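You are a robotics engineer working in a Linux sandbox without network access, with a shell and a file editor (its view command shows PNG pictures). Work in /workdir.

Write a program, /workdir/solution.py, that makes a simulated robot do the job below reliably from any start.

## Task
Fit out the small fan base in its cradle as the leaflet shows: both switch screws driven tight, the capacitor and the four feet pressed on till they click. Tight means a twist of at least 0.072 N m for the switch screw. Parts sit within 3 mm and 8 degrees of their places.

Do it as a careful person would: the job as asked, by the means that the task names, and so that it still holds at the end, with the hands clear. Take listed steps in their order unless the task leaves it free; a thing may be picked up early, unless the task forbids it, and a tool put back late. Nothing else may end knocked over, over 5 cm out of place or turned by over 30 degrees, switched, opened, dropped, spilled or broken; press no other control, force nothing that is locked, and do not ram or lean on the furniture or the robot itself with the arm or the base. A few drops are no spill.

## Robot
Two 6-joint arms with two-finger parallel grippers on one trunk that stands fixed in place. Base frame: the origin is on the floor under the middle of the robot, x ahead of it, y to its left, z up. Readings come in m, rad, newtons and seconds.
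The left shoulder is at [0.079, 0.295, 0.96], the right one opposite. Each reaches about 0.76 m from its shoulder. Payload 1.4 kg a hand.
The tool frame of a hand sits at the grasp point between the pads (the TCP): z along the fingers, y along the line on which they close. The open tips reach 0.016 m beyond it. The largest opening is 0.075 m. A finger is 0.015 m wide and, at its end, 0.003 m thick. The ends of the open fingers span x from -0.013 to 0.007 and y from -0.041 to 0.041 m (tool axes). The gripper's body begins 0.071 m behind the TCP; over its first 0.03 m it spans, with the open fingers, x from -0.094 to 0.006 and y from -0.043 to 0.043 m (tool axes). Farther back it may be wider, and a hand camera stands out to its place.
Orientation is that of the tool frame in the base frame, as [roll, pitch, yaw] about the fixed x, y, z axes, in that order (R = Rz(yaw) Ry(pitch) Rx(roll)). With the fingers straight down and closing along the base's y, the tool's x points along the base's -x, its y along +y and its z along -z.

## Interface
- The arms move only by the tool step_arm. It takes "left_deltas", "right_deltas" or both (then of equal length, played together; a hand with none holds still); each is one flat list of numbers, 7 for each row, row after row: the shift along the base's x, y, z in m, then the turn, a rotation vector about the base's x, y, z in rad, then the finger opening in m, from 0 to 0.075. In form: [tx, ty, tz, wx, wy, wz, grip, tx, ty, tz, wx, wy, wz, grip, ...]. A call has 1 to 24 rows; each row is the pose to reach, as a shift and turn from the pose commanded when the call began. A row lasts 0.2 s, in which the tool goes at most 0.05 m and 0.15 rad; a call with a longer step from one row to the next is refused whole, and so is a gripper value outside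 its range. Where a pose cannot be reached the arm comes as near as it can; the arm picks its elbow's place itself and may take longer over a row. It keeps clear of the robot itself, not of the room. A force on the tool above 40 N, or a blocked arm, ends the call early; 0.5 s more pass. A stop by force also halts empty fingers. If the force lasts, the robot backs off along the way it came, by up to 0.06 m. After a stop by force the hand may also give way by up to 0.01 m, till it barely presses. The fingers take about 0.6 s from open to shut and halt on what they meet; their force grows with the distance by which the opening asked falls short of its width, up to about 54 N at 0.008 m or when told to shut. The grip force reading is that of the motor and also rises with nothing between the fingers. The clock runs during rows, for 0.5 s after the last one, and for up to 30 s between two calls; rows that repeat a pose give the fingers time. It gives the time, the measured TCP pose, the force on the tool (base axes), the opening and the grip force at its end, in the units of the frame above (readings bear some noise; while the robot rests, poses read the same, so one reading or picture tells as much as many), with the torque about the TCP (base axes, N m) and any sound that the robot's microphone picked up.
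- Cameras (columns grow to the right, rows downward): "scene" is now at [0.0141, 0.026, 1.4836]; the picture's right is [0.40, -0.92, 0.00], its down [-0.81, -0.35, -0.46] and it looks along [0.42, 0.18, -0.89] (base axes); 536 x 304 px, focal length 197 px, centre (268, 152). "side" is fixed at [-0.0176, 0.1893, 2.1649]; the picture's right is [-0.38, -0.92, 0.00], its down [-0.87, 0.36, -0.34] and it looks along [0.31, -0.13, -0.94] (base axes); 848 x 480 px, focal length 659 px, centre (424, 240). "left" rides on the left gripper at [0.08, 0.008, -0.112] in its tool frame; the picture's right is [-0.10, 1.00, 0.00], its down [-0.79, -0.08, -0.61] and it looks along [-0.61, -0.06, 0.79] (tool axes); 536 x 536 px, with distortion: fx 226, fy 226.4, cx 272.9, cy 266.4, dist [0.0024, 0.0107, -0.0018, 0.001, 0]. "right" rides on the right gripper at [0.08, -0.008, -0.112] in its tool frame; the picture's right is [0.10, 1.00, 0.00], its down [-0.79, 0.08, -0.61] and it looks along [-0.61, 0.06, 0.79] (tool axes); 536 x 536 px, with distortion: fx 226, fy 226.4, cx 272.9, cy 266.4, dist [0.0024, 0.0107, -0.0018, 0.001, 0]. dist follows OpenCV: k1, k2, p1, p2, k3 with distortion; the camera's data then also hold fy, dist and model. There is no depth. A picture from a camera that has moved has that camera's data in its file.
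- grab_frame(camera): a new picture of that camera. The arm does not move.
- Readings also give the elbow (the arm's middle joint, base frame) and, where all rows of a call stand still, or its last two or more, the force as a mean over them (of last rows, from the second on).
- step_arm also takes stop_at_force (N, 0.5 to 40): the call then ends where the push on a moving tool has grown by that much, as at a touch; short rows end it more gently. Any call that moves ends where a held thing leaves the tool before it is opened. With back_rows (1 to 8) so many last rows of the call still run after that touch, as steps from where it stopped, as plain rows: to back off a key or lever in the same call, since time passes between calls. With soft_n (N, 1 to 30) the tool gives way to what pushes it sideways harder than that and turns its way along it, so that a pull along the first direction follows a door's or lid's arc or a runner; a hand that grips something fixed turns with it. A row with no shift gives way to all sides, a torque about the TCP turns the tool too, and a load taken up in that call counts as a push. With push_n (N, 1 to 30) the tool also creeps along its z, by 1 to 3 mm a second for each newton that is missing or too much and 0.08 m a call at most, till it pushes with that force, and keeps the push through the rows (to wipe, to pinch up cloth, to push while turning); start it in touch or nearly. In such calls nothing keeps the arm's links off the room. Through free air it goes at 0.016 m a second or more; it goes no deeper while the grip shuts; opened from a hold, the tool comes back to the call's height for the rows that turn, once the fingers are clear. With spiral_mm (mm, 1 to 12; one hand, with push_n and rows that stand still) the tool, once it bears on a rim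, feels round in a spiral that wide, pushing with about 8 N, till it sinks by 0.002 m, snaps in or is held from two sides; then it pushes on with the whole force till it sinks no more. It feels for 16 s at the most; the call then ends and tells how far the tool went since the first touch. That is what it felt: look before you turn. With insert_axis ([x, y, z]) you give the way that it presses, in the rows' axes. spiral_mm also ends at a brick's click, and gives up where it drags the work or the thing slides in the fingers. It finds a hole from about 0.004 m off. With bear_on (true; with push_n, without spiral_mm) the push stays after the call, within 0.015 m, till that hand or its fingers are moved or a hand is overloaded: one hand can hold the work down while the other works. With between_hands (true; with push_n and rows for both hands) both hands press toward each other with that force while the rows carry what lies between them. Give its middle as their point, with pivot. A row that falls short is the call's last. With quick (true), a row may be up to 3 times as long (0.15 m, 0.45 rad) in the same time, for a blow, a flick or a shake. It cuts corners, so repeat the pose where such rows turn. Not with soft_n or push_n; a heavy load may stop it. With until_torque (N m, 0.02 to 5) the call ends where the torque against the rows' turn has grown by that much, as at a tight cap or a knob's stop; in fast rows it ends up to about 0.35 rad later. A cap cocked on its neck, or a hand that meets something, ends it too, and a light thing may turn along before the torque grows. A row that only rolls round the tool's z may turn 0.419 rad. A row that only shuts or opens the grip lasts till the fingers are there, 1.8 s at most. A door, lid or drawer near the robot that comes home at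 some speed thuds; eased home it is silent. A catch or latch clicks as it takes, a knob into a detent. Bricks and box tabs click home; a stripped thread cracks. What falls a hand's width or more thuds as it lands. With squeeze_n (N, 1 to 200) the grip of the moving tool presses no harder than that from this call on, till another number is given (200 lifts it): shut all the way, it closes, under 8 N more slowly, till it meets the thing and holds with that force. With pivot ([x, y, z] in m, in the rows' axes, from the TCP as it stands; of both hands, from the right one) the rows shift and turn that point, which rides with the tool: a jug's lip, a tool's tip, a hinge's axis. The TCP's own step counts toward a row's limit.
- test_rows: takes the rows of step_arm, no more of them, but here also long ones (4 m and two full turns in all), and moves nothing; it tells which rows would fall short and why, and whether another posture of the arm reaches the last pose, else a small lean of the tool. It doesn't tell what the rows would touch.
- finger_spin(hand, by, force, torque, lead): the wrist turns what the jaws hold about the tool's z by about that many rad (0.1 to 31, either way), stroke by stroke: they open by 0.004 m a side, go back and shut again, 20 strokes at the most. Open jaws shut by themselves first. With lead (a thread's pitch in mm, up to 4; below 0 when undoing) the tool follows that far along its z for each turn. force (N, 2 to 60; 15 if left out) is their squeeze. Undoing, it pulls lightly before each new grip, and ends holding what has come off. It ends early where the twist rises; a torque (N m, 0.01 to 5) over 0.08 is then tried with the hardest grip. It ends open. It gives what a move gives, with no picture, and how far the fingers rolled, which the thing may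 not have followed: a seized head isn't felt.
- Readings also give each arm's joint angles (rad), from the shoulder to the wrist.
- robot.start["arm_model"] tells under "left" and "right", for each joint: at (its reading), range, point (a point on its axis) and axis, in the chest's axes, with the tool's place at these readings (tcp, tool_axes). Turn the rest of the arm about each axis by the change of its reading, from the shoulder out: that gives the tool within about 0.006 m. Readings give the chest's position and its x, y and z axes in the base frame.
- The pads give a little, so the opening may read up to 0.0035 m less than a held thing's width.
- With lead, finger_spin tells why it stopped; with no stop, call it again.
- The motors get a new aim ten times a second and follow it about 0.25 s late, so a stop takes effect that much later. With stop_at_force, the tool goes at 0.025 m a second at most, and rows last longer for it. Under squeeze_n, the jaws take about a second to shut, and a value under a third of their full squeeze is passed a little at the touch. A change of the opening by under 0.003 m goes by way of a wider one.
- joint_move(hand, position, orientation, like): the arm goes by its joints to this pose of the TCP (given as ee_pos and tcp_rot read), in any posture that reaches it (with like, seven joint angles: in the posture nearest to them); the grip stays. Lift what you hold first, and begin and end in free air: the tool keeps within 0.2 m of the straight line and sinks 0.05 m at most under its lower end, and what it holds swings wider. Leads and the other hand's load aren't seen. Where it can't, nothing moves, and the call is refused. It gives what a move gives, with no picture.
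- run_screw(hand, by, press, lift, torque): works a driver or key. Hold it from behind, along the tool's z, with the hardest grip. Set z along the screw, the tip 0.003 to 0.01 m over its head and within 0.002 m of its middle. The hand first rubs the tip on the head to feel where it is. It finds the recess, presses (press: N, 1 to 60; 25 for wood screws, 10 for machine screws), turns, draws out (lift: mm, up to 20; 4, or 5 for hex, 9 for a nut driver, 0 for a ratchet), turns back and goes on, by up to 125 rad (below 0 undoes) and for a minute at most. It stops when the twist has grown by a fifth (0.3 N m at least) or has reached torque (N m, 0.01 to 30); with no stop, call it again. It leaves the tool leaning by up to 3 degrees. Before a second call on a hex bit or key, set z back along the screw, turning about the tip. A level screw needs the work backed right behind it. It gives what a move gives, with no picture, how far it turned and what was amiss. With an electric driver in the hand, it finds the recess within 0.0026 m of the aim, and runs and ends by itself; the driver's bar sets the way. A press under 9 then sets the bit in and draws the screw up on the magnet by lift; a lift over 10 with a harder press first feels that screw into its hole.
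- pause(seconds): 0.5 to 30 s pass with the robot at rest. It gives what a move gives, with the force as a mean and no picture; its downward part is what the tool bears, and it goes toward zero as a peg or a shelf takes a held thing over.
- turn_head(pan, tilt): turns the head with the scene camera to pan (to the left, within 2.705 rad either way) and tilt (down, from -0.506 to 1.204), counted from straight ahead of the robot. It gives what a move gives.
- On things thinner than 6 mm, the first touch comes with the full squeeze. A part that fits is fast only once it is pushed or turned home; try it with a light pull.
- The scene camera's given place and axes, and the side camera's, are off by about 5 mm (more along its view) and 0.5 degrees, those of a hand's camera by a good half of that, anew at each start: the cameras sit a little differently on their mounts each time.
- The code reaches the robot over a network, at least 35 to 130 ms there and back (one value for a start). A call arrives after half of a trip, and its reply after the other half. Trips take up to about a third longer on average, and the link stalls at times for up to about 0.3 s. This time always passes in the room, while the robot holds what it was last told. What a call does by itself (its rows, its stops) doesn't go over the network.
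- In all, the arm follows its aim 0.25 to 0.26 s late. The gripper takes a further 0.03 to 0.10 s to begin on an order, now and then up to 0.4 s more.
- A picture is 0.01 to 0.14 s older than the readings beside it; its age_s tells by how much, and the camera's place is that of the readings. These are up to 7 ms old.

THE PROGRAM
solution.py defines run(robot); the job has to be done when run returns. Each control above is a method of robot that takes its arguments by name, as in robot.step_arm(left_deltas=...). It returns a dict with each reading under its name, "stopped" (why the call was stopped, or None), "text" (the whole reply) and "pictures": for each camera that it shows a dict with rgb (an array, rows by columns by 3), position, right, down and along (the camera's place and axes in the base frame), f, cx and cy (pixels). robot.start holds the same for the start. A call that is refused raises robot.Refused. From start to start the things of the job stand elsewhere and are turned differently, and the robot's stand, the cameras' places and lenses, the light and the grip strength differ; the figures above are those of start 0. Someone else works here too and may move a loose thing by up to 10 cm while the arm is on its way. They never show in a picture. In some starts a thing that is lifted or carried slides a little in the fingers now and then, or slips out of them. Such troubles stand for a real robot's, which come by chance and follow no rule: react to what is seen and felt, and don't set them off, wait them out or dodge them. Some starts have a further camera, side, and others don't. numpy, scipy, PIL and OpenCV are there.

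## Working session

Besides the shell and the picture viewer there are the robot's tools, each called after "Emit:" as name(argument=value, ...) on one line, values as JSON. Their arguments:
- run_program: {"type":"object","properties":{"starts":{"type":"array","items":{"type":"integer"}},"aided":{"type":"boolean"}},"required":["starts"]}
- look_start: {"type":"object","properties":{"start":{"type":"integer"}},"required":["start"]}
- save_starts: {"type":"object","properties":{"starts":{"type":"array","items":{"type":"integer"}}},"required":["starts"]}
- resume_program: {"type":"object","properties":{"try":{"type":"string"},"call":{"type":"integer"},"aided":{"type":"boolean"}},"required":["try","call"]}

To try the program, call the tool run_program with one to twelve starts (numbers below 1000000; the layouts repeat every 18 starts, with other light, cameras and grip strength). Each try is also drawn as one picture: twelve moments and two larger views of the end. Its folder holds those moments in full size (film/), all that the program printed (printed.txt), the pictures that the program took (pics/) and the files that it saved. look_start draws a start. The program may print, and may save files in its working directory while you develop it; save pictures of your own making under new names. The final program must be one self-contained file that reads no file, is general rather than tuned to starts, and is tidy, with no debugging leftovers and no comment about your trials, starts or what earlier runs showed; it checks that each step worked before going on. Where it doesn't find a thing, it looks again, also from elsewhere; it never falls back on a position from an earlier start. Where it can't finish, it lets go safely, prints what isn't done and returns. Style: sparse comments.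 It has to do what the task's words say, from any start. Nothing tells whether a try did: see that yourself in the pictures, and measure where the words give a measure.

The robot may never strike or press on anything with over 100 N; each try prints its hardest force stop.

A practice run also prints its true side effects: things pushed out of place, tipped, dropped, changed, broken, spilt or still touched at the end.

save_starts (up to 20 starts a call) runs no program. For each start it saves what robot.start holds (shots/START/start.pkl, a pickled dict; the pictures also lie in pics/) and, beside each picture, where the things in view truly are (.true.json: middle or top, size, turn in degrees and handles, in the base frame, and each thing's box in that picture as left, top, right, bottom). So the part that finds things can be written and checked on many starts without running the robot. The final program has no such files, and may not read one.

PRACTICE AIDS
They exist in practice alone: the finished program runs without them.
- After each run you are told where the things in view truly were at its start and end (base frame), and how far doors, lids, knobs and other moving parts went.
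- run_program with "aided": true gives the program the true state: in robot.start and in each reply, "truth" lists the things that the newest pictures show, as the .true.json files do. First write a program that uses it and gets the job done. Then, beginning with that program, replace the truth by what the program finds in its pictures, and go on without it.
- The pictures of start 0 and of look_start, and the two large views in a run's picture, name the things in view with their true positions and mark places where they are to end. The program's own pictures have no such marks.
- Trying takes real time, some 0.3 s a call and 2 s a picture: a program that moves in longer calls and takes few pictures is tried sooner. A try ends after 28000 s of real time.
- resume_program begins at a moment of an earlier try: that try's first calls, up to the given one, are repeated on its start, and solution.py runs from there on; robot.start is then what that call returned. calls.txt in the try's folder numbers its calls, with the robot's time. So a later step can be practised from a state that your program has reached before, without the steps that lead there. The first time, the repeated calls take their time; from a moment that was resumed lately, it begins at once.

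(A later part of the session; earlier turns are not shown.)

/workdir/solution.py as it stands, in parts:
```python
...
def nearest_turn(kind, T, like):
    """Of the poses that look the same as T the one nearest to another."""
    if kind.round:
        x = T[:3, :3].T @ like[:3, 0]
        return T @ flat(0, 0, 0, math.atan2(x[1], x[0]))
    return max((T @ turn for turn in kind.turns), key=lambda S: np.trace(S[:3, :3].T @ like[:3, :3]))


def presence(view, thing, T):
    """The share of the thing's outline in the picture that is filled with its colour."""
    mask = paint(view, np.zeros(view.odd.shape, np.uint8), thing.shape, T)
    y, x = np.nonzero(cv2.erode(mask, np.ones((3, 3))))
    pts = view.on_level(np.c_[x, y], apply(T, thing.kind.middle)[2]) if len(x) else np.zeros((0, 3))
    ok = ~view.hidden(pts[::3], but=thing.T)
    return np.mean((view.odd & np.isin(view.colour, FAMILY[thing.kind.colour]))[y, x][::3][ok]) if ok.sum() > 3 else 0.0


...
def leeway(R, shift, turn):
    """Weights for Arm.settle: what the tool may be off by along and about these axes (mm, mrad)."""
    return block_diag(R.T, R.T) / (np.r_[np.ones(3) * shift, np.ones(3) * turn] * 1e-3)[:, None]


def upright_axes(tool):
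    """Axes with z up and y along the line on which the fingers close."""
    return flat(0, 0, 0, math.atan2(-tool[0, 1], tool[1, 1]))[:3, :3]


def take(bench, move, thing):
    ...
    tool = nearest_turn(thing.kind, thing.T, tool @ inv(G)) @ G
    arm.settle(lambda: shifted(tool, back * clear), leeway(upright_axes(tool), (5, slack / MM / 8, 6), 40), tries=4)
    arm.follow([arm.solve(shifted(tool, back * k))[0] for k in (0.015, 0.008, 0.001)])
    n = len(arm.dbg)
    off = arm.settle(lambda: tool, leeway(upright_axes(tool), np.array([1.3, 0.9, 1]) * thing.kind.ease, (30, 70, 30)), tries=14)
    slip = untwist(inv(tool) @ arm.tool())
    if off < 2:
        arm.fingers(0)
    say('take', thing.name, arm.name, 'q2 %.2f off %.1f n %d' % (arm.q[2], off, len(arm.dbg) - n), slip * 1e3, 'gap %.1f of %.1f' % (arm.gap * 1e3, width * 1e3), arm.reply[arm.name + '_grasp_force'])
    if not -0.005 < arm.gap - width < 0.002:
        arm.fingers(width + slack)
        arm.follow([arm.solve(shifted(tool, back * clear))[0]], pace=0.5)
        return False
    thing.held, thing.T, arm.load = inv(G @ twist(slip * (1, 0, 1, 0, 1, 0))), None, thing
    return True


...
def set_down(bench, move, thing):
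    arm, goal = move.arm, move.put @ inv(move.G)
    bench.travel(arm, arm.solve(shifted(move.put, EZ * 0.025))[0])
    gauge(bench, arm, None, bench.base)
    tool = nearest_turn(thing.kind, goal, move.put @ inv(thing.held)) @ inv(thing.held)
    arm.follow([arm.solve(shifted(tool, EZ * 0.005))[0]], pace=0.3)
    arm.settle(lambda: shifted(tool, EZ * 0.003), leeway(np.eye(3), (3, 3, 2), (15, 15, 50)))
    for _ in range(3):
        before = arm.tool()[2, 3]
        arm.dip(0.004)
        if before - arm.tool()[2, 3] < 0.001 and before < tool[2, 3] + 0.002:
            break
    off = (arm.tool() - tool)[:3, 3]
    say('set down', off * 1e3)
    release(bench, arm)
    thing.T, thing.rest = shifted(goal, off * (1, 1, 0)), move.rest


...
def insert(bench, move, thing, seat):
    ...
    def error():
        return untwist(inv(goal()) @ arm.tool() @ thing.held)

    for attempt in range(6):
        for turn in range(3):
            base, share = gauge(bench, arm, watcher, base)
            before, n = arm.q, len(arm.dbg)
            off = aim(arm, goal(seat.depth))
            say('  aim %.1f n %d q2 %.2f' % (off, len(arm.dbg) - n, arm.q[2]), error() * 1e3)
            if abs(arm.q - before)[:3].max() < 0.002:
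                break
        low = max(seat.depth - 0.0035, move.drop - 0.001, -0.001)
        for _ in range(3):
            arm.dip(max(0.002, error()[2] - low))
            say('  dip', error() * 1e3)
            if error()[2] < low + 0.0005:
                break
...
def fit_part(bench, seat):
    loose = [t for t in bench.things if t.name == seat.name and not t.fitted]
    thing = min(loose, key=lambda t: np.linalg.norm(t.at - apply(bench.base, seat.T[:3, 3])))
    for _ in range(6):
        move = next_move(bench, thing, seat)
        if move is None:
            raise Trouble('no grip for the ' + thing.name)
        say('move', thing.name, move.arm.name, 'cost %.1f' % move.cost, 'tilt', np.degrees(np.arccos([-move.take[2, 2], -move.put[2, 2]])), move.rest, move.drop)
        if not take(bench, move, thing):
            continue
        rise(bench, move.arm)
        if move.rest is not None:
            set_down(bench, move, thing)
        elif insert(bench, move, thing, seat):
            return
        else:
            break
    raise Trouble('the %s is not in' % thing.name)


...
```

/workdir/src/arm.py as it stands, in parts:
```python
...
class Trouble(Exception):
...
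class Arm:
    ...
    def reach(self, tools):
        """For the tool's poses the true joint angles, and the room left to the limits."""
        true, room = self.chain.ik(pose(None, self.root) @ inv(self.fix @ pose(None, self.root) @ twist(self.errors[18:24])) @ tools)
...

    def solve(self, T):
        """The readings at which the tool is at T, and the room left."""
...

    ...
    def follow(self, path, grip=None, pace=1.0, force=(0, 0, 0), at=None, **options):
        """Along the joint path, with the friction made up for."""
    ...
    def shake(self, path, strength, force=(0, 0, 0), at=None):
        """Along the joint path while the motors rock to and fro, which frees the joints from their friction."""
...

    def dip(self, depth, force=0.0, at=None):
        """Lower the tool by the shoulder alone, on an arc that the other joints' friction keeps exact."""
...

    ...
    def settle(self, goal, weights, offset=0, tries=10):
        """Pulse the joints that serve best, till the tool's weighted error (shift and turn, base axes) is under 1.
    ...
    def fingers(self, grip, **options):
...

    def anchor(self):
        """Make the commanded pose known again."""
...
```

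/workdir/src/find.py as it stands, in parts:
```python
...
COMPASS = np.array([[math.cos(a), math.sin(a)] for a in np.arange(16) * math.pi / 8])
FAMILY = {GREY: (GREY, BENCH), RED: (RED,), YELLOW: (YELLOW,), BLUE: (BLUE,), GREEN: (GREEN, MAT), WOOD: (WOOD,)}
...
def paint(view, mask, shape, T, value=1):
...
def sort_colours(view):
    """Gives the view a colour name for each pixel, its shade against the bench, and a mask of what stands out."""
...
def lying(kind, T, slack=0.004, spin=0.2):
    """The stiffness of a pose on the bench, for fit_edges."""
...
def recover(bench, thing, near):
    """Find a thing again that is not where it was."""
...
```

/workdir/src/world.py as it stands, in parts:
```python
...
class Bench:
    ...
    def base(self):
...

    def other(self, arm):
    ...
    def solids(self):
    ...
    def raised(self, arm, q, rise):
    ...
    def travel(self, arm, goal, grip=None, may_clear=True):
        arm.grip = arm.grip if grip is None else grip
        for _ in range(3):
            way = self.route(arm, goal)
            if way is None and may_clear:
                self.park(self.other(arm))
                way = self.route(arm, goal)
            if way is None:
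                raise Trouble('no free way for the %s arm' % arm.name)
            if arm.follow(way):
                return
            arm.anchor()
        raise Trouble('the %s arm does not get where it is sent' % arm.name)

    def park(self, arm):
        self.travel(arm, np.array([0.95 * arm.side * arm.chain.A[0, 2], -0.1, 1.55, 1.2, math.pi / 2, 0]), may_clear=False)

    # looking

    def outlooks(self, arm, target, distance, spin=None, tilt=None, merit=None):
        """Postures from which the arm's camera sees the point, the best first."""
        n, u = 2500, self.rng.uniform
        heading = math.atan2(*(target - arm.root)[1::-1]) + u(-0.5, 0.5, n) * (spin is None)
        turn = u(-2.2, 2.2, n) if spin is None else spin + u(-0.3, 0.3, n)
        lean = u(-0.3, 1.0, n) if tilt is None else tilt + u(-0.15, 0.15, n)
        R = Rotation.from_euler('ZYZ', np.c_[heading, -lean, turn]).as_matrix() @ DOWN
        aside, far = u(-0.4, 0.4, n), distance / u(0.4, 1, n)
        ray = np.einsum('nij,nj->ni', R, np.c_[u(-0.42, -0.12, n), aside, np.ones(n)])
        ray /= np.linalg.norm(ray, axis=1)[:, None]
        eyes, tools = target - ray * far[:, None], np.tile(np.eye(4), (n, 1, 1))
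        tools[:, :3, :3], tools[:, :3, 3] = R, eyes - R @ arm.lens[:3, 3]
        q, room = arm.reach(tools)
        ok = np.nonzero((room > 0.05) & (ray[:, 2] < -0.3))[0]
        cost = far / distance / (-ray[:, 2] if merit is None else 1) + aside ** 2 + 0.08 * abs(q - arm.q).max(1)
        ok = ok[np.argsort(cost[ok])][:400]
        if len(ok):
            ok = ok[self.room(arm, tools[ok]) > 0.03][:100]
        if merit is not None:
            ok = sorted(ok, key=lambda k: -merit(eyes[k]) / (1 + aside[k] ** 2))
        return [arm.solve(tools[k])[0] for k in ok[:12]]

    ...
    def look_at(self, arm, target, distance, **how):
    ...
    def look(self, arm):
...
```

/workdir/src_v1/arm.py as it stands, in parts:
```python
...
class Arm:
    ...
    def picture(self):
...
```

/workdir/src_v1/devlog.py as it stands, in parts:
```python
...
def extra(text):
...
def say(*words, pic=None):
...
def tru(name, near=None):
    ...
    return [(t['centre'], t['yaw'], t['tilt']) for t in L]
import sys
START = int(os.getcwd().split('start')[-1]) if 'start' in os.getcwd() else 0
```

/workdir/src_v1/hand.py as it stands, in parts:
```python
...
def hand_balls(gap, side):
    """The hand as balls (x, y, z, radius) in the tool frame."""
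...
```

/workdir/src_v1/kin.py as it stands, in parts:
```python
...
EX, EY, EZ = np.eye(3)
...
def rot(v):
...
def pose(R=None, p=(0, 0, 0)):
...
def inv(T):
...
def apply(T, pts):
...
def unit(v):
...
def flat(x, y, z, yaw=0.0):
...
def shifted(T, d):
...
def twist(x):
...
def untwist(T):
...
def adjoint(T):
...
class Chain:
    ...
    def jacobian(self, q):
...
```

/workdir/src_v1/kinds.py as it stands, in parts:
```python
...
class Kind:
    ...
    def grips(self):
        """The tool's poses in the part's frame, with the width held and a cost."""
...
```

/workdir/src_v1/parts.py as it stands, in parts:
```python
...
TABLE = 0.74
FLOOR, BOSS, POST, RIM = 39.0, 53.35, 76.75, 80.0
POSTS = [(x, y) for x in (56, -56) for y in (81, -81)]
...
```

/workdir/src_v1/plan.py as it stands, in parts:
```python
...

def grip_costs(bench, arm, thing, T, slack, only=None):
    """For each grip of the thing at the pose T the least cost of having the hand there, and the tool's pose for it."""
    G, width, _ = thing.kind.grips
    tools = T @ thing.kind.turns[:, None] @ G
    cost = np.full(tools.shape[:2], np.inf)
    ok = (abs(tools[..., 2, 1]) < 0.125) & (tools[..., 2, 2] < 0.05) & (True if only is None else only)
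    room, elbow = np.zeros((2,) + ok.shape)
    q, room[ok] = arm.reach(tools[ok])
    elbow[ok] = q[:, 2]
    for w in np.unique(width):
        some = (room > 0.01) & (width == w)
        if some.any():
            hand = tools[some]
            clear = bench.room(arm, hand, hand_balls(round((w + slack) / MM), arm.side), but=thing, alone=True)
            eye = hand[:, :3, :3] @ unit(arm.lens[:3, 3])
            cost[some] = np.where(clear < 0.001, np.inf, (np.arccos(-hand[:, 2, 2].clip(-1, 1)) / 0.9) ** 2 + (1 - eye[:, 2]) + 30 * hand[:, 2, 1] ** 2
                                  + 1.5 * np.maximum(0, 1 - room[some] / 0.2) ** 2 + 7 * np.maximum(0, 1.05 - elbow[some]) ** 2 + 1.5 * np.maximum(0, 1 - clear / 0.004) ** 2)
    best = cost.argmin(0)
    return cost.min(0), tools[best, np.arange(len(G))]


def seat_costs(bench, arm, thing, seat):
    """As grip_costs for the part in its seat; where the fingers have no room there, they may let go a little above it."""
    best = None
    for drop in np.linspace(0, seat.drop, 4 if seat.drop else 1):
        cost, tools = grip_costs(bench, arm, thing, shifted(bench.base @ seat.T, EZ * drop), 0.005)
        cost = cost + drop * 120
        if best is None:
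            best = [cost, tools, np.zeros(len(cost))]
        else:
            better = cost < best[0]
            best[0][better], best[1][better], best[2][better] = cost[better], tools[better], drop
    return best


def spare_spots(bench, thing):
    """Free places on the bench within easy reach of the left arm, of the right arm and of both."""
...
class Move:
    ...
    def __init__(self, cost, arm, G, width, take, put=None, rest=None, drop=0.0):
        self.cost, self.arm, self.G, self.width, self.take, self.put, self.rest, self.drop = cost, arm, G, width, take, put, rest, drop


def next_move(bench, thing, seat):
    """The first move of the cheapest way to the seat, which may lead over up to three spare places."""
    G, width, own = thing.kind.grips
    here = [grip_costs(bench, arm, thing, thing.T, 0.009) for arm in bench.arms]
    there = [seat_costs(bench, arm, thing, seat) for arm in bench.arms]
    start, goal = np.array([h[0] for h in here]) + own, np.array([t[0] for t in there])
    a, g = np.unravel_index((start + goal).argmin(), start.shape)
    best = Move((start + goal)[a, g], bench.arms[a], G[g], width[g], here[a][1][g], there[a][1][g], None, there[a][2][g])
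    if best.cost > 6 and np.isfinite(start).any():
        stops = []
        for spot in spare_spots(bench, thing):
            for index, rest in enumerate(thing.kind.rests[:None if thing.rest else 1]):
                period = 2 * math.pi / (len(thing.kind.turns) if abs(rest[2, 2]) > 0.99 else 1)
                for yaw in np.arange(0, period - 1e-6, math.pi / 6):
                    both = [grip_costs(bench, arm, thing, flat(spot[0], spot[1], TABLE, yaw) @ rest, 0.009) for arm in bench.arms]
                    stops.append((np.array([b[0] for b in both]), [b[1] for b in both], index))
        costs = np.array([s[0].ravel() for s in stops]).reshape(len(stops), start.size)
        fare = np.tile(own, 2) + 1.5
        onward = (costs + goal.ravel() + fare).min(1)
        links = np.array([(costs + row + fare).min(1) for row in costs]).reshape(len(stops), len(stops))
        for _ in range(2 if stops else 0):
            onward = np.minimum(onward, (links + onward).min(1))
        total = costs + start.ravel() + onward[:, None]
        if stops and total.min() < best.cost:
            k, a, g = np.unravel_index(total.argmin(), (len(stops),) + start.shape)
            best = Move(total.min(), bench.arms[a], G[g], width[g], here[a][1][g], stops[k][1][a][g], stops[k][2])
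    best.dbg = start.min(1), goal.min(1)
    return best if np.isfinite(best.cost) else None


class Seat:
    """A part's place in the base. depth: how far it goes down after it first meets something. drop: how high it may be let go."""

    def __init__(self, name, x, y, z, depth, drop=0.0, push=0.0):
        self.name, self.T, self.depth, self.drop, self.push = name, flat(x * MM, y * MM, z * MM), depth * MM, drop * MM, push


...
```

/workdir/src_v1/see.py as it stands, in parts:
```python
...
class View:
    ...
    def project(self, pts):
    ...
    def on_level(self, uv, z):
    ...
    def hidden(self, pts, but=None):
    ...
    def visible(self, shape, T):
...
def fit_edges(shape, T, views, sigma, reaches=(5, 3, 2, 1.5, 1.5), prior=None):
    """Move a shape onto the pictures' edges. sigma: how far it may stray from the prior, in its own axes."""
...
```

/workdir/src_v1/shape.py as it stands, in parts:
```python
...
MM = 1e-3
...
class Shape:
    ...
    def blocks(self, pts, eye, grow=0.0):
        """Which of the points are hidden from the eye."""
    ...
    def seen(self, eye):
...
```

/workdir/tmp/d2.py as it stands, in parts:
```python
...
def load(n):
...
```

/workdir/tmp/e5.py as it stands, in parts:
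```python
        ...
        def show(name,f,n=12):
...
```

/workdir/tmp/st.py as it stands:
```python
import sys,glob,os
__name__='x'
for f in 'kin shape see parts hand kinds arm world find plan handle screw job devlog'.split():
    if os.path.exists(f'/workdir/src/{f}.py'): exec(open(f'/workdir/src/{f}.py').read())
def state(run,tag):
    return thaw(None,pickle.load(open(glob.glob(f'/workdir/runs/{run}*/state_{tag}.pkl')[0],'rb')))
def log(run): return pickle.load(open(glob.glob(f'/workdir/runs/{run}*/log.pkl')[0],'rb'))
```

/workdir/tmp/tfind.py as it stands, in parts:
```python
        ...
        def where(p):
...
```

```bash
cd /workdir; cat > src/handle.py <<'EOF'


# ---------------------------------------------------------------- taking, carrying and fitting

def nearest_turn(kind, T, like):
    """Of the poses that look the same as T the one nearest to another."""
    if kind.round:
        x = T[:3, :3].T @ like[:3, 0]
        return T @ flat(0, 0, 0, math.atan2(x[1], x[0]))
    return max((T @ turn for turn in kind.turns), key=lambda S: np.trace(S[:3, :3].T @ like[:3, :3]))


def best_fit(view, shape, starts, stiff, prior, reaches=(4, 3, 2, 1.5, 1.5)):
    return max((fit_edges(shape, T, [view], stiff, reaches, prior) for T in starts), key=lambda fit: fit.score)


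def unhide(view, T):
    view.hiders = [h for h in view.hiders if h[1] is not T]


def shows(view, shape, T):
    """The share of the shape's edges that the picture could show."""
    return len(view.visible(shape, T)) / max(1, len(shape.seen(apply(inv(T), view.T[:3, 3]))))


def presence(view, thing, T):
    """The share of the thing's outline in the picture that is filled with its colour."""
    sort_colours(view)
    mask = paint(view, np.zeros(view.odd.shape, np.uint8), thing.shape, T)
    y, x = np.nonzero(cv2.erode(mask, np.ones((3, 3))))
    pts = view.on_level(np.c_[x, y], apply(T, thing.kind.middle)[2]) if len(x) else np.zeros((0, 3))
    ok = ~view.hidden(pts[::3])
    return np.mean((view.odd & np.isin(view.colour, FAMILY[thing.kind.colour]))[y, x][::3][ok]) if ok.sum() > 3 else 0.0


def confirm(view, thing):
    """Correct the thing's pose by a close picture. False: it is not there. None: its place does not show."""
    unhide(view, thing.T)
    if shows(view, thing.shape, thing.T) < (0.25 if thing.name == 'plate' else 0.5):
        return None
    starts = [shifted(thing.T, np.r_[d, 0] * 0.0035) for d in ((0, 0), *COMPASS[::2])]
    fit = best_fit(view, thing.shape, starts, lying(thing.kind, thing.T, 0.003, 0.1), thing.T, (5, 4, 3, 2, 1.5, 1.5))
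    filled = presence(view, thing, fit.T)
    say('confirm', thing.name, 'share %.2f presence %.2f base %.2f' % (fit.share, filled, view.share), (fit.T - thing.T)[:3, 3] * 1e3, pic=(view, thing.shape, fit.T))
    if fit.share > 0.6 and filled > 0.2 or fit.share > 0.35 and filled > 0.55:
        thing.T = fit.T
        return True
    return False


def leeway(R, shift, turn):
    """Weights for Arm.settle: what the tool may be off by along and about these axes (mm, mrad)."""
    return block_diag(R.T, R.T) / (np.r_[np.ones(3) * shift, np.ones(3) * turn] * 1e-3)[:, None]


def upright_axes(tool):
    """Axes with z up and y along the line on which the fingers close."""
    return flat(0, 0, 0, math.atan2(-tool[0, 1], tool[1, 1]))[:3, :3]


def finger_room(bench, arm, tools, gap, but):
    return bench.room(arm, tools, hand_balls(round(gap / MM), arm.side), but=but, alone=True).min()


def way_out(bench, arm, tool, gap, but):
    """The direction in which the hand best backs off from the pose."""
    def merit(d):
        tools = np.array([shifted(tool, d * s) for s in (0.008, 0.02, 0.04)])
        return min(0.008, finger_room(bench, arm, tools, gap, but)) - (arm.reach(tools)[1].min() < 0)

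    return max((unit(EZ * k - tool[:3, 2]) for k in (1, 0.3, 5, 0)), key=merit)


def take(bench, move, thing):
    """True if the hand has the thing; if not, the thing's place is known anew."""
    arm, first = move.arm, thing.T
    grip = inv(thing.T) @ move.take
    slack = next((s for s in (0.024, 0.02, 0.016, 0.012) if finger_room(bench, arm, move.take, move.width + s, thing) > 0.003), move.slack)
    gap = move.width + slack
    back = way_out(bench, arm, move.take, gap, thing)
    above = (apply(thing.T, thing.shape.hull)[:, 2].max() + 0.004 - apply(move.take, (0, 0, 0.016))[2]) / max(back[2], 0.5)

    def at(distance):
        return shifted(thing.T @ grip, back * distance)

    def watched(distance):
        view = bench.look(arm)
        unhide(view, thing.T)
        fit = fit_edges(thing.shape, thing.T, [view], lying(thing.kind, first, 0.003, 0.1), (4, 3, 2, 1.5, 1.5), first)
        if fit.share > 0.5 and fit.count > 12 and shows(view, thing.shape, thing.T) > 0.25:
            thing.T = fit.T
        watched.dbg = (view, thing.shape, thing.T), fit.share, view.share
        return at(distance)

    bench.travel(arm, arm.solve(at(above + 0.02))[0], gap)
    there = confirm(bench.look(arm), thing)
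    if there is None:
        view = bench.look_at(arm, thing.at, 0.15 + thing.shape.ball[3], thing=thing)
        there = view is not None and confirm(view, thing)
        if there is not False:
            bench.travel(arm, arm.solve(at(above + 0.02))[0])
            bench.look(arm)
    if there is False:
        recover(bench, thing, thing.at)
        return False
    if arm.reach(at(0))[1] < 0 or finger_room(bench, arm, at(0), gap, thing) < move.room - 0.002:
        say('grip no longer fits')
        return False
    axes, n = upright_axes(move.take), len(arm.dbg)
    arm.follow([arm.solve(at(above))[0]], pace=0.5)
    room = min(slack / 2, finger_room(bench, arm, at(0), gap, thing) + 0.002) / MM
    if room < 8:
        arm.settle(lambda: watched(above), leeway(axes, (max(1.5, room / 2), max(1.0, room / 4), 3), 35), tries=6)
    arm.follow([arm.solve(at(above * k))[0] for k in (0.5, 0.08)], pace=0.3)
    off = arm.settle(lambda: watched(0), leeway(axes, np.array([1.3, 1.0, 1]) * thing.kind.ease, (35, 70, 40)), tries=10)
    slip = untwist(inv(at(0)) @ arm.tool())
    if off < 2.5:
        arm.fingers(0)
    say('take', thing.name, arm.name, 'q2 %.2f slack %.0f room %.0f off %.1f n %d' % (arm.q[2], slack * 1e3, room, off, len(arm.dbg) - n), slip * 1e3,
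        'gap %.1f of %.1f' % (arm.gap * 1e3, move.width * 1e3), 'share %.2f base %.2f' % watched.dbg[1:], pic=watched.dbg[0])
    if not -0.005 < arm.gap - move.width < 0.002:
        arm.fingers(gap)
        arm.follow([arm.solve(at(above * k))[0] for k in (0.5, 1, 2)], pace=0.4)
        return False
    thing.held, thing.T, thing.width, arm.load = inv(move.G @ twist(slip * (1, 0, 1, 0, 1, 0))), None, move.width, thing
    rise(bench, arm)
    gauge(bench.look(arm), True)
    return True


def rise(bench, arm, height=0.035):
    arm.follow([bench.raised(arm, arm.q, h) for h in (0.005, 0.013, height)], pace=0.5)


def in_hand(thing, tool):
    """How firmly the pads fix the held thing's pose, for fit_edges: it slides downward most easily."""
    down = tool[2, :3] * (1, 0, 1) * 0.0025
    loose = block_diag(np.diag(np.square([0.0012, 0.0005, 0.0012])) + np.outer(down, down), np.diag(np.square([0.02, 0.08, 0.02 + 0.2 * thing.kind.round])))
    A = adjoint(pose(None, (0, 0, -0.01)) @ thing.held)
    stiff = A.T @ np.linalg.inv(loose) @ A
    stiff[5, 5] += 1e6 * thing.kind.round
    return stiff


def gauge(view, fresh=False):
    """See how the hand holds its load. Unless it is freshly taken, only a clear slide counts."""
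    thing, P = view.arm.load, view.load
    unhide(view, P)
    across = unit(np.cross(EY, thing.held[:3, 3] - view.arm.lens[:3, 3]))
    pivot = pose(None, (0, 0, 0.01))
    starts = [view.tool @ shifted(thing.held, across * s * MM) for s in (0, -3, 3, -6, 6)]
    starts += [view.tool @ pivot @ pose(rot(EY * a * min(0.15, 0.004 / thing.shape.ball[3]))) @ inv(pivot) @ thing.held for a in (-1, 1, -2, 2)]
    fit = best_fit(view, thing.shape, starts, in_hand(thing, view.tool), P)
    still = fit_edges(thing.shape, P, [view], [1e-4] * 3 + [2e-3] * 3, (1.5, 1.5))
    pts = thing.shape.P[view.visible(thing.shape, P)]
    moved = np.linalg.norm(view.project(apply(fit.T, pts)) - view.project(apply(P, pts)), axis=1).max() if len(pts) else 0
    change = fit.share > 0.45 and (fresh or moved > 1.2 and fit.share > still.share + 0.2 and fit.score > still.score + 3)
    if fresh or change:
        say('gauge', 'share %.2f was %.2f n %d moved %.1f base %.2f' % (fit.share, still.share, fit.count, moved, view.share),
            untwist(inv(view.tool) @ fit.T @ inv(thing.held)) * 1e3, pic=(view, thing.shape, fit.T))
    if change:
        thing.held = inv(view.tool) @ fit.T
    return view


def release(bench, arm):
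    thing = arm.load
    arm.shake([arm.q], [0.6] * 2)
    thing.T, thing.held, arm.load = arm.tool() @ thing.held, None, None
    slack = next((s for s in (0.016, 0.012, 0.008) if finger_room(bench, arm, arm.tool(), thing.width + s, thing) > 0.0015), 0.005)
    arm.fingers(thing.width + slack)
    tool = arm.tool()
    back = way_out(bench, arm, tool, arm.grip, thing)
    arm.follow([arm.solve(shifted(tool, back * s))[0] for s in (0.005, 0.013, 0.035)], pace=0.5)


def set_down(bench, arm, goal, rest):
    thing = arm.load

    def tool(height=0.0):
        return shifted(goal, EZ * height) @ inv(thing.held)

    bench.travel(arm, arm.solve(tool(0.025))[0])
    arm.follow([arm.solve(tool(0.006))[0]], pace=0.3)
    gauge(bench.look(arm))
    arm.settle(lambda: tool(0.004), leeway(np.eye(3), (4, 4, 2), (20, 20, 60)), tries=6)
    for _ in range(3):
        before = arm.tool()[2, 3]
        arm.dip(0.005)
        if before - arm.tool()[2, 3] < 0.002 and before < tool(0.005)[2, 3]:
            break
    off = (arm.tool() - tool())[:3, 3]
    release(bench, arm)
    thing.T, thing.rest = shifted(goal, off * (1, 1, 0)), rest
    say('set down', off * 1e3, thing.at, tru(thing.name.split()[-1], thing.at))


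def aim(arm, goal, tip, hover, shift, lean, spin, tries):
    """Hold the tool so that lowering it by the shoulder brings it to the goal; tip is the point that counts."""
    lever = arm.tool()[:3, :3] @ tip
    moved = np.block([[np.eye(3), np.cross(lever, np.eye(3))], [np.zeros((3, 3)), np.eye(3)]])
    arc = moved @ arm.chain.jacobian(arm.q)[:, 1]
    along = np.eye(6) - np.outer(arc / arc[2] * (1, 1, 0, 1, 1, 1), np.eye(6)[2])
    return arm.settle(goal, leeway(np.eye(3), (shift, shift, 2), (lean, lean, spin)) @ along @ moved, np.eye(6)[2] * hover / 0.002, tries)


class Fitting:
    """Brings the thing that an arm holds into its seat, which it may be let go above by drop."""

    def __init__(self, bench, arm, seat, goal, drop):
        self.bench, self.arm, self.thing, self.seat, self.goal, self.drop = bench, arm, arm.load, seat, goal, drop
        self.aside, self.touches = np.zeros(3), 0

    def tool(self, height):
        return shifted(self.goal, EZ * height + self.aside) @ inv(self.thing.held)

    def at(self, height):
        return self.arm.solve(self.tool(height))[0]

    @property
    def error(self):
        return (self.arm.tool() @ self.thing.held - self.goal)[:3, 3]

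    @property
    def tip(self):
        return self.thing.held[:3, 3]

    def see(self, tag=None):
        self.view = gauge(self.bench.look(self.arm))
        if tag:
            say(tag, untwist(inv(self.goal) @ self.arm.tool() @ self.thing.held)[3:] * 1e3, 'xyz', self.error * 1e3, 'base %.2f' % self.view.share,
                tru_in(self.bench, self.thing, self.goal), pic=(self.view, self.thing.shape, self.arm.tool() @ self.thing.held) if tag == ' stuck' else None)
        return self.error[2]

    def learn(self, level):
        """The camera tells little about the distance to the thing; the height at which it bears on something does."""
        ray = unit(self.tip - self.arm.lens[:3, 3])
        loose = np.outer(ray, ray) * 1.5 ** 2 / (1 + self.touches) + np.diag([0.1, 0, 0.1])
        up = self.arm.tool()[2, :3]
        self.thing.held = shifted(self.thing.held, loose @ up / (up @ loose @ up + 0.5) * np.clip(level - self.error[2], -0.003, 0.003))
        self.touches += 1

    def enter(self):
        arm, seat, size = self.arm, self.seat, self.thing.shape.ball[3]

        def watched():
            self.see()
            return self.tool(seat.depth)

        n = len(arm.dbg)
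        off = aim(arm, watched, self.tip, 0.0035, seat.fine, min(30, 1.2 / size), 90 if self.thing.kind.round else min(25, 0.6 / size), 8)
        say(' aim %.1f n %d q2 %.2f' % (off, len(arm.dbg) - n, arm.q[2]), self.error * 1e3, 'aside', self.aside[:2] * 1e3)
        low = max(seat.depth - 0.006, self.drop - 0.001, -0.002)
        arm.dip(self.error[2] - low)
        height = self.see(' dip')
        if height > seat.depth + 0.002:
            arm.dip(height - low, 1.5, self.tip)
            height = self.see(' dip again')
        level = height
        for force in (2.5, 4, 6):
            if height < self.drop + seat.near:
                return True
            if force > 2.5 and height > seat.depth - 0.002:
                break
            arm.shake([arm.q, self.at(max(self.drop - 0.001, height - 0.005))], [0.9] * 4, -EZ * force, self.tip)
            height = self.see(' shaken')
        if height < self.drop + seat.near:
            return True
        self.see(' stuck')
        if abs(height - level) < 0.0015 and level > seat.depth - 0.003:
            self.learn(seat.depth)
        return False

    def press(self):
        before = self.arm.clicks
        for force in (6, 10, 14, 18, 22):
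            self.arm.dip(0.001, force, self.tip)
            say(' push', force, self.error * 1e3, self.arm.clicks - before)
            if self.arm.clicks > before:
                return True
        self.see(' no click')
        return False

    def run(self):
        arm, seat, clicks = self.arm, self.seat, self.arm.clicks
        self.bench.travel(arm, self.at(seat.depth + 0.022))
        gauge(self.bench.look(arm), True)
        arm.follow([self.at(seat.depth + 0.006)], pace=0.3)
        for attempt in range(14):
            if self.enter() and (not seat.clicks or arm.clicks > clicks or self.press()):
                say('IN', self.thing.name, 'attempt', attempt)
                return True
            arm.follow([self.at(h) for h in np.linspace(self.error[2], seat.depth + 0.005, 3)[1:]], pace=0.3)
            self.aside = np.r_[COMPASS[attempt * 7 % 16], 0] * 0.0005 * math.sqrt(max(0, attempt - 1))
        rise(self.bench, arm)
        return False


def lift_in_seat(view, thing, T):
    """How high the thing stands over its seat by the picture; None if it does not show there."""
    unhide(view, thing.T)
    stiff = np.diag(1 / np.square([0.0006, 0.0006, 0.004, 0.04, 0.04, 0.001 if thing.kind.round else 0.03]))
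    fit = best_fit(view, thing.shape, [shifted(T, EZ * h * MM) for h in (0, 3, 6, 9, 12)], stiff, T)
    say('check', thing.name, 'share %.2f n %d base %.2f' % (fit.share, fit.count, view.share), untwist(inv(T) @ fit.T) * 1e3, tru_in(None, thing, T), pic=(view, thing.shape, fit.T))
    return (fit.T - T)[2, 3] if fit.share > 0.4 else None


def insert(bench, arm, seat):
    thing = arm.load
    cost, tools, drop = seat_costs(bench, arm, thing, seat, (inv(thing.held)[None], np.array([thing.width])), -0.001)
    if not np.isfinite(cost[0]):
        say('held badly')
        return False
    goal = shifted(tools[0] @ thing.held, -EZ * drop[0])
    if not Fitting(bench, arm, seat, goal, drop[0]).run():
        return False
    release(bench, arm)
    thing.T, thing.fitted = goal, True
    lift_in_seat(bench.look(arm), thing, goal)
    return True


def put_aside(bench, arm):
    """Lay the load down wherever the hand can."""
    thing, best = arm.load, (np.inf,)
    for spot in spare_spots(bench, thing):
        for index, rest in enumerate(thing.kind.rests):
            for yaw in np.arange(0, 2 * math.pi, math.pi / 6):
                cost, tools = grip_costs(bench, arm, thing, flat(spot[0], spot[1], TABLE, yaw) @ rest, 0.009, (inv(thing.held)[None], np.array([thing.width])))
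                best = min(best, (cost[0] + 3 * (index > 0), tools[0], index), key=lambda b: b[0])
    if not np.isfinite(best[0]):
        raise Trouble('no place to lay down the ' + thing.name)
    set_down(bench, arm, best[1] @ thing.held, best[2])


def fit_part(bench, seat):
    for _ in range(10):
        thing, move = choose(bench, seat)
        arm = move.arm
        say('move', thing.name, arm.name, 'cost %.1f' % move.cost, 'tilt', np.degrees(np.arccos([-move.take[2, 2], -move.put[2, 2]])), move.rest, move.drop)
        bench.park(bench.other(arm))
        try:
            if not take(bench, move, thing):
                continue
            if move.rest is None and insert(bench, arm, seat):
                seat.done = True
                return
            if move.rest is not None and arm.reach(move.put @ inv(move.G) @ inv(thing.held))[1] > 0:
                set_down(bench, arm, move.put @ inv(move.G), move.rest)
            else:
                put_aside(bench, arm)
        except Dropped:
            say('DROPPED')
            near, thing.held, arm.load = arm.tool()[:3, 3], None, None
            arm.anchor()
            rise(bench, arm)
            recover(bench, thing, near)
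    raise Trouble('the %s does not go in' % seat.name)
EOF
python - <<'EOF'
def sub(f,a,b,n=1):
    s=open(f).read(); assert a in s,(f,a); open(f,'w').write(s.replace(a,b,n))
P='/workdir/src/plan.py'
sub(P,'''def grip_costs(bench, arm, thing, T, slack, only=None):
    """For each grip of the thing at the pose T the least cost of having the hand there, and the tool's pose for it."""
    G, width, _ = thing.kind.grips
''','''def grip_costs(bench, arm, thing, T, slack, grips=None, least=0.001):
    """For each grip of the thing at the pose T the least cost of having the hand there, and the tool's pose for it."""
    G, width = grips or thing.kind.grips[:2]
''')
sub(P,' & (True if only is None else only)','')
sub(P,'np.where(clear < 0.001, np.inf','np.where(clear < least, np.inf')
sub(P,'def seat_costs(bench, arm, thing, seat):','def seat_costs(bench, arm, thing, seat, grips=None, least=0.001):')
sub(P,'EZ * drop), 0.005)','EZ * drop), 0.005, grips, least)')
sub(P,'''rest, drop


def next_move(bench, thing, seat):''','''rest, drop
        self.slack, self.room = 0.009, 0.001


def next_move(bench, thing, seat, relays=True):''')
sub(P,'if best.cost > 6 and np.isfinite(start).any():','if relays and best.cost > 6 and np.isfinite(start).any():')
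sub(P,'    best.dbg = start.min(1), goal.min(1)\n','')
s=open(P).read()
s=s[:s.index('class Seat:')]+'''def choose(bench, seat):
    """Which loose part goes to the seat, and its first move; parts of a kind are shared out among their seats."""
    for arm in bench.arms:
        arm.fix = np.eye(4)
    seats = [seat] + [s for s in SEATS if s.name == seat.name and s is not seat and not s.done]
    loose = [t for t in bench.things if t.name == seat.name and not t.fitted]
    if len(loose) < len(seats):
        raise Trouble('a %s is not to be found' % seat.name)
    order = (0,)
    if len(loose) > 1:
        here = [[grip_costs(bench, arm, t, t.T, 0.009)[0] for arm in bench.arms] for t in loose]
        there = [[seat_costs(bench, arm, loose[0], s)[0] for arm in bench.arms] for s in seats]
        costs = [[min(15, (np.array(h) + t + loose[0].kind.grips[2]).min()) for t in there] for h in here]
        order = min(itertools.permutations(range(len(loose))), key=lambda p: sum(costs[i][k] for k, i in enumerate(p)) + 0.01 * costs[p[0]][0])
    move = next_move(bench, loose[order[0]], seat)
    if move is None:
        raise Trouble('no grip for the ' + seat.name)
    return loose[order[0]], move


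class Seat:
    """A part's place in the base. depth: how far it goes down after it first meets something. drop: how high it may be let go.
    near: the height under which it is surely in."""

    def __init__(self, name, x, y, z, depth, near, drop=0.0, clicks=False, fine=0.75):
        self.name, self.T, self.done = name, flat(x * MM, y * MM, z * MM), False
        self.depth, self.near, self.drop, self.clicks, self.fine = depth * MM, near * MM, drop * MM, clicks, fine


SEATS = ([Seat(colour + ' key', -34, y, FLOOR - 12.5, 12.5, 2.5, 4) for colour, y in (('red', 33), ('white', 11), ('yellow', -11), ('blue', -33))]
         + [Seat('switch', -34, 0, BOSS, 8.6, 2)] + [Seat('screw', -34, y, BOSS - 4.3, 7.3, 2, fine=0.6) for y in (61, -61)]
         + [Seat('capacitor', 18, -47, FLOOR, 9, 5, clicks=True), Seat('terminal', 6, 8, FLOOR, 10, 2.5, 3), Seat('weight', 18, 55, FLOOR, 13, 2.5, 3),
            Seat('grommet', 73.65, 0, 62.4, 17.6, 2.5, 10), Seat('plate', 0, 0, POST, 3.2, 1.2)]
         + [Seat('foot', x, y, RIM - 11.5, 11.5, 5.5, clicks=True, fine=0.6) for x, y in POSTS])
'''
open(P,'w').write(s)
W='/workdir/src/world.py'
sub(W,'''    def outlooks(self, arm, target, distance, spin=None, tilt=None, merit=None):
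        """Postures from which the arm's camera sees the point, the best first."""''','''    def outlooks(self, arm, target, distance, spin=None, tilt=None, thing=None):
        """Postures from which the arm's camera sees the point (and past all but the thing), the best first."""''')
sub(W,"far / distance / (-ray[:, 2] if merit is None else 1) +","far / distance / -ray[:, 2] +")
sub(W,'''        if merit is not None:
            ok = sorted(ok, key=lambda k: -merit(eyes[k]) / (1 + aside[k] ** 2))
''','''        if thing is not None:
            pts = apply(thing.T, thing.shape.skin[::2])
            walls = [(shape, inv(T)) for shape, T in self.solids() if T is not thing.T]
            hid = {k: np.any([shape.blocks(apply(back, pts), apply(back, eyes[k])) for shape, back in walls], 0).mean() for k in ok[:40]}
            ok = sorted(hid, key=lambda k: cost[k] + 5 * hid[k])
''')
sub(W,'''            if arm.follow(way):
                return
''','''            arrived = arm.follow(way)
            arm.fix = np.eye(4)
            if arrived:
                return
''')
sub(W,'''        self.travel(arm, np.array([0.95 * arm.side * arm.chain.A[0, 2], -0.1, 1.55, 1.2, math.pi / 2, 0]), may_clear=False)
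''','''        away = np.array([0.95 * arm.side * arm.chain.A[0, 2], -0.1, 1.55, 1.2, math.pi / 2, 0])
        if abs(arm.q - away).max() > 0.1:
            self.travel(arm, away, may_clear=False)
''')
sub('/workdir/src/devlog.py','import sys\n','''def tru_in(bench, thing, goal):
    """true centre of the thing less the model's centre in the seat, corrected by the true base"""
    L = tru(thing.name if 'key' not in thing.name else thing.name.split()[0], apply(goal, thing.kind.middle))
    if not L: return ''
    return 'TRUE %s tilt %s' % (np.round((np.array(L[0][0]) - apply(goal, thing.kind.middle)) * 1e3).astype(int).tolist(), L[0][2])
import sys
''')
EOF
grep -n "runs/017_start50" -e "does not get" -B2 runs/017_start50/log.txt | head; python - <<'EOF'
exec(open('/workdir/tmp/st.py').read())
L=log('017_start50')
for i,c in enumerate(L['calls']):
    if 74<=i<=82 and c[0]!='grab_frame': print(i+1,c[0],list(c[1])[:1],len(c[1].get('left_deltas',[]))//7,c[2].get('left_joint angles'),c[2].get('stopped'),extra(c[2]['text'])[:200])
t=[c[2].get('truth') for c in L['calls'] if c[2].get('truth')][3];print(t[:3]);print([x['name'] for x in t])
EOF
```

```text
runs/017_start50/log.txt-18-75 142s CHECKPOINT 11
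runs/017_start50/log.txt-19-75 142s move foot left cost 1.2 tilt [11.9 12. ] None 0.0
runs/017_start50/log.txt:20:81 152s EXC the left arm does not get where it is sent
--
runs/017_start50/log.txt-38-110 193s CHECKPOINT 13
runs/017_start50/log.txt-39-110 193s move foot left cost 1.2 tilt [11.9 12. ] None 0.0
runs/017_start50/log.txt:40:117 206s EXC the left arm does not get where it is sent
76 step_arm ['left_deltas'] 19 [0.204, 0.993, 0.0, 1.005, 0.897, 1.607, 0.175] None 
77 joint_move ['hand'] 0 [0.204, 0.988, 0.0, 1.007, 0.901, 1.607, 0.175] None 
78 step_arm ['left_deltas'] 2 [0.202, 0.991, 0.0, 1.007, 0.897, 1.606, 0.176] None 
79 joint_move ['hand'] 0 [0.204, 0.988, 0.0, 1.007, 0.901, 1.606, 0.175] None 
80 step_arm ['left_deltas'] 2 [0.202, 0.991, 0.0, 1.007, 0.897, 1.606, 0.175] None 
81 joint_move ['hand'] 0 [0.204, 0.988, 0.0, 1.007, 0.901, 1.606, 0.175] None 
82 step_arm ['left_deltas'] 24 [0.876, 1.073, 0.0, 0.974, 1.154, 1.728, -0.951] None 
83 step_arm ['left_deltas'] 3 [0.876, 1.07, 0.0, 0.948, 1.166, 1.735, -0.962] None 
[{'name': 'red piano key', 'centre': [0.579, 0.264, 0.753], 'size': [0.019, 0.023, 0.026], 'yaw': -154.0, 'tilt': 0, 'foot_top_z': [0.74, 0.766]}, {'name': 'white piano key', 'centre': [0.355, 0.165, 0.753], 'size': [0.019, 0.023, 0.026], 'yaw': -29.0, 'tilt': 0, 'foot_top_z': [0.74, 0.766]}, {'name': 'yellow piano key', 'centre': [0.324, 0.299, 0.753], 'size': [0.019, 0.023, 0.026], 'yaw': -48.0, 'tilt': 0, 'foot_top_z': [0.74, 0.766]}]
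['red piano key', 'white piano key', 'yellow piano key', 'blue piano key', 'piano switch', 'ballast weight', 'terminal block', 'cord grommet', 'vented base plate', 'switch screw', 'switch screw', 'run capacitor', 'push-in foot', 'push-in foot', 'push-in foot', 'push-in foot']grep: runs/017_start50: Is a directory
```

```bash
cd /workdir; python - <<'EOF'
exec(open('/workdir/tmp/st.py').read())
np.set_printoptions(precision=3)
L=log('017_start50')
for i in (75,77,79): c=L['calls'][i];print(np.array(c[1]['left_deltas'][-7:]),c[2]['left_ee_pos'],c[2]['left_tcp_rot'],c[2]['left_wrist_force'],c[2]['right_ee_pos'],c[2]['right_elbow'])
print(L['calls'][77][2]['text'][:600])
EOF
cat build.sh resume.sh; ls tmp/*.py | tr '\n' ' '; grep -l "tb" tmp/*.py; sed -n 1,40p tmp/g1.py
```

```text
[ 0.092  0.064 -0.105 -0.316 -0.156  1.537  0.029] [0.5548, 0.1963, 0.8134] [-3.133, 0.248, 3.119] [4.5, -0.1, 10.6] [0.2353, -0.5479, 1.0801] [0.0551, -0.293, 1.2231]
[ 0.005 -0.    -0.023 -0.009 -0.009  0.021  0.029] [0.5545, 0.1963, 0.8135] [-3.133, 0.248, 3.119] [-1.3, 0.6, 7.0] [0.2352, -0.5479, 1.0801] [0.0551, -0.293, 1.2231]
[ 0.005 -0.001 -0.023 -0.007 -0.01   0.02   0.029] [0.5547, 0.1966, 0.8135] [-3.133, 0.248, 3.121] [1.2, 0.4, 7.8] [0.2352, -0.5479, 1.0801] [0.0551, -0.293, 1.2231]
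t: 150.0
left_ee_pos: [0.5545, 0.1963, 0.8135]
left_tcp_rot: [-3.133, 0.248, 3.119]
left_wrist_force: [-1.3, 0.6, 7.0]
left_ft_torque: [0.0, 0.17, -0.11]
left_finger_gap: 0.0292
left_grasp_force: 0.0
left_joint angles: [0.202, 0.991, 0.0, 1.007, 0.897, 1.606, 0.176]
left_elbow: [0.296, 0.251, 1.1039]
right_ee_pos: [0.2352, -0.5479, 1.0801]
right_tcp_rot: [3.133, 0.498, 2.183]
right_wrist_force: [1.9, -0.3, 1.6]
right_ft_torque: [0.05, 0.01, -0.05]
right_finger_gap: 0.0202
right_grasp_force: 0.0
right_joint angles: [-0.962, -0.106, 0.0, 1.553, 1.197, 1.56, -0.003]
right_elbow: [0.0551, -0.293, 
#!/bin/bash
cd /workdir; cat src/{kin,shape,see,parts,hand,kinds,arm,world}.py $(ls src/{find,plan,handle,screw,job}.py 2>/dev/null) "$@" > solution.py; python -c "import ast;ast.parse(open('solution.py').read())"
#!/bin/bash
# resume.sh state.pkl script.py
cd /workdir; python -c "
import sys,zlib,base64,pickle
b=open('$1','rb').read();print('call',pickle.loads(b)['n'])
open('tmp/state.py','w').write('STATE=%r\n'%base64.b64encode(zlib.compress(b)))"; ./build.sh src/devlog.py tmp/state.py $2
tmp/a1.py tmp/a10.py tmp/a11.py tmp/a12.py tmp/a2.py tmp/a3.py tmp/a4.py tmp/a5.py tmp/a6.py tmp/a7.py tmp/a8.py tmp/a9.py tmp/b7.py tmp/bp.py tmp/c2.py tmp/c3.py tmp/c4.py tmp/cal.py tmp/cal2.py tmp/calls.py tmp/close.py tmp/col.py tmp/crop.py tmp/d1.py tmp/d2.py tmp/d3.py tmp/d4.py tmp/dev.py tmp/e.py tmp/e2.py tmp/e3.py tmp/e4.py tmp/e5.py tmp/e6.py tmp/fitbase.py tmp/fitcradle.py tmp/fitfinger.py tmp/fitparts.py tmp/g1.py tmp/g2.py tmp/g3.py tmp/grid.py tmp/k.py tmp/kin0.py tmp/l.py tmp/lab.py tmp/lay2.py tmp/layouts.py tmp/mock.py tmp/orb.py tmp/pegs.py tmp/play.py tmp/play2.py tmp/plt.py tmp/pv.py tmp/replay.py tmp/rp.py tmp/sfind.py tmp/sheet.py tmp/st.py tmp/state.py tmp/t.py tmp/t1.py tmp/t2.py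 tmp/t3.py tmp/t4.py tmp/tfind.py tmp/thard.py tmp/tplan.py tmp/truths.py tmp/twhy.py tmp/b7.py
tmp/fitparts.py
tmp/g1.py
tmp/g2.py
tmp/g3.py
tmp/pegs.py
tmp/state.py
exec(open('/workdir/tmp/replay.py').read())
import time
for st in map(int,sys.argv[1:]):
    W=true_bench(st);pickle.dump(freeze(W),open(f'tmp/tb{st}.pkl','wb')) if 'freeze' in globals() else None
    out=[];used=[]
    for seat in SEATS:
        L=[t for t in W.things if t.name==seat.name and not t.fitted]
        if not L: out.append('NO '+seat.name);continue
        t=min(L,key=lambda t:np.linalg.norm(t.at-apply(W.base,seat.T[:3,3])))
        G,w,own=t.kind.grips
        here=np.array([grip_costs(W,a,t,t.T,0.009)[0] for a in W.arms])+own
        there=np.array([seat_costs(W,a,t,seat)[0] for a in W.arms])
        d=(here+there).min()
        if d>6:
            p=apply(inv(W.base),t.at)*1e3
            f=lambda x:'/'.join('-' if not np.isfinite(v) else '%.0f'%v for v in x.min(1))
            out.append('%s%s(%d,%d) t%s s%s%s'%(t.name.replace(' key','K'),'*'*(t.rest>0),p[0],p[1],f(here),f(there),' d%.0f'%d if np.isfinite(d) else ''))
        t.T,t.fitted=W.base@seat.T,True
    print(st,'; '.join(out))
```

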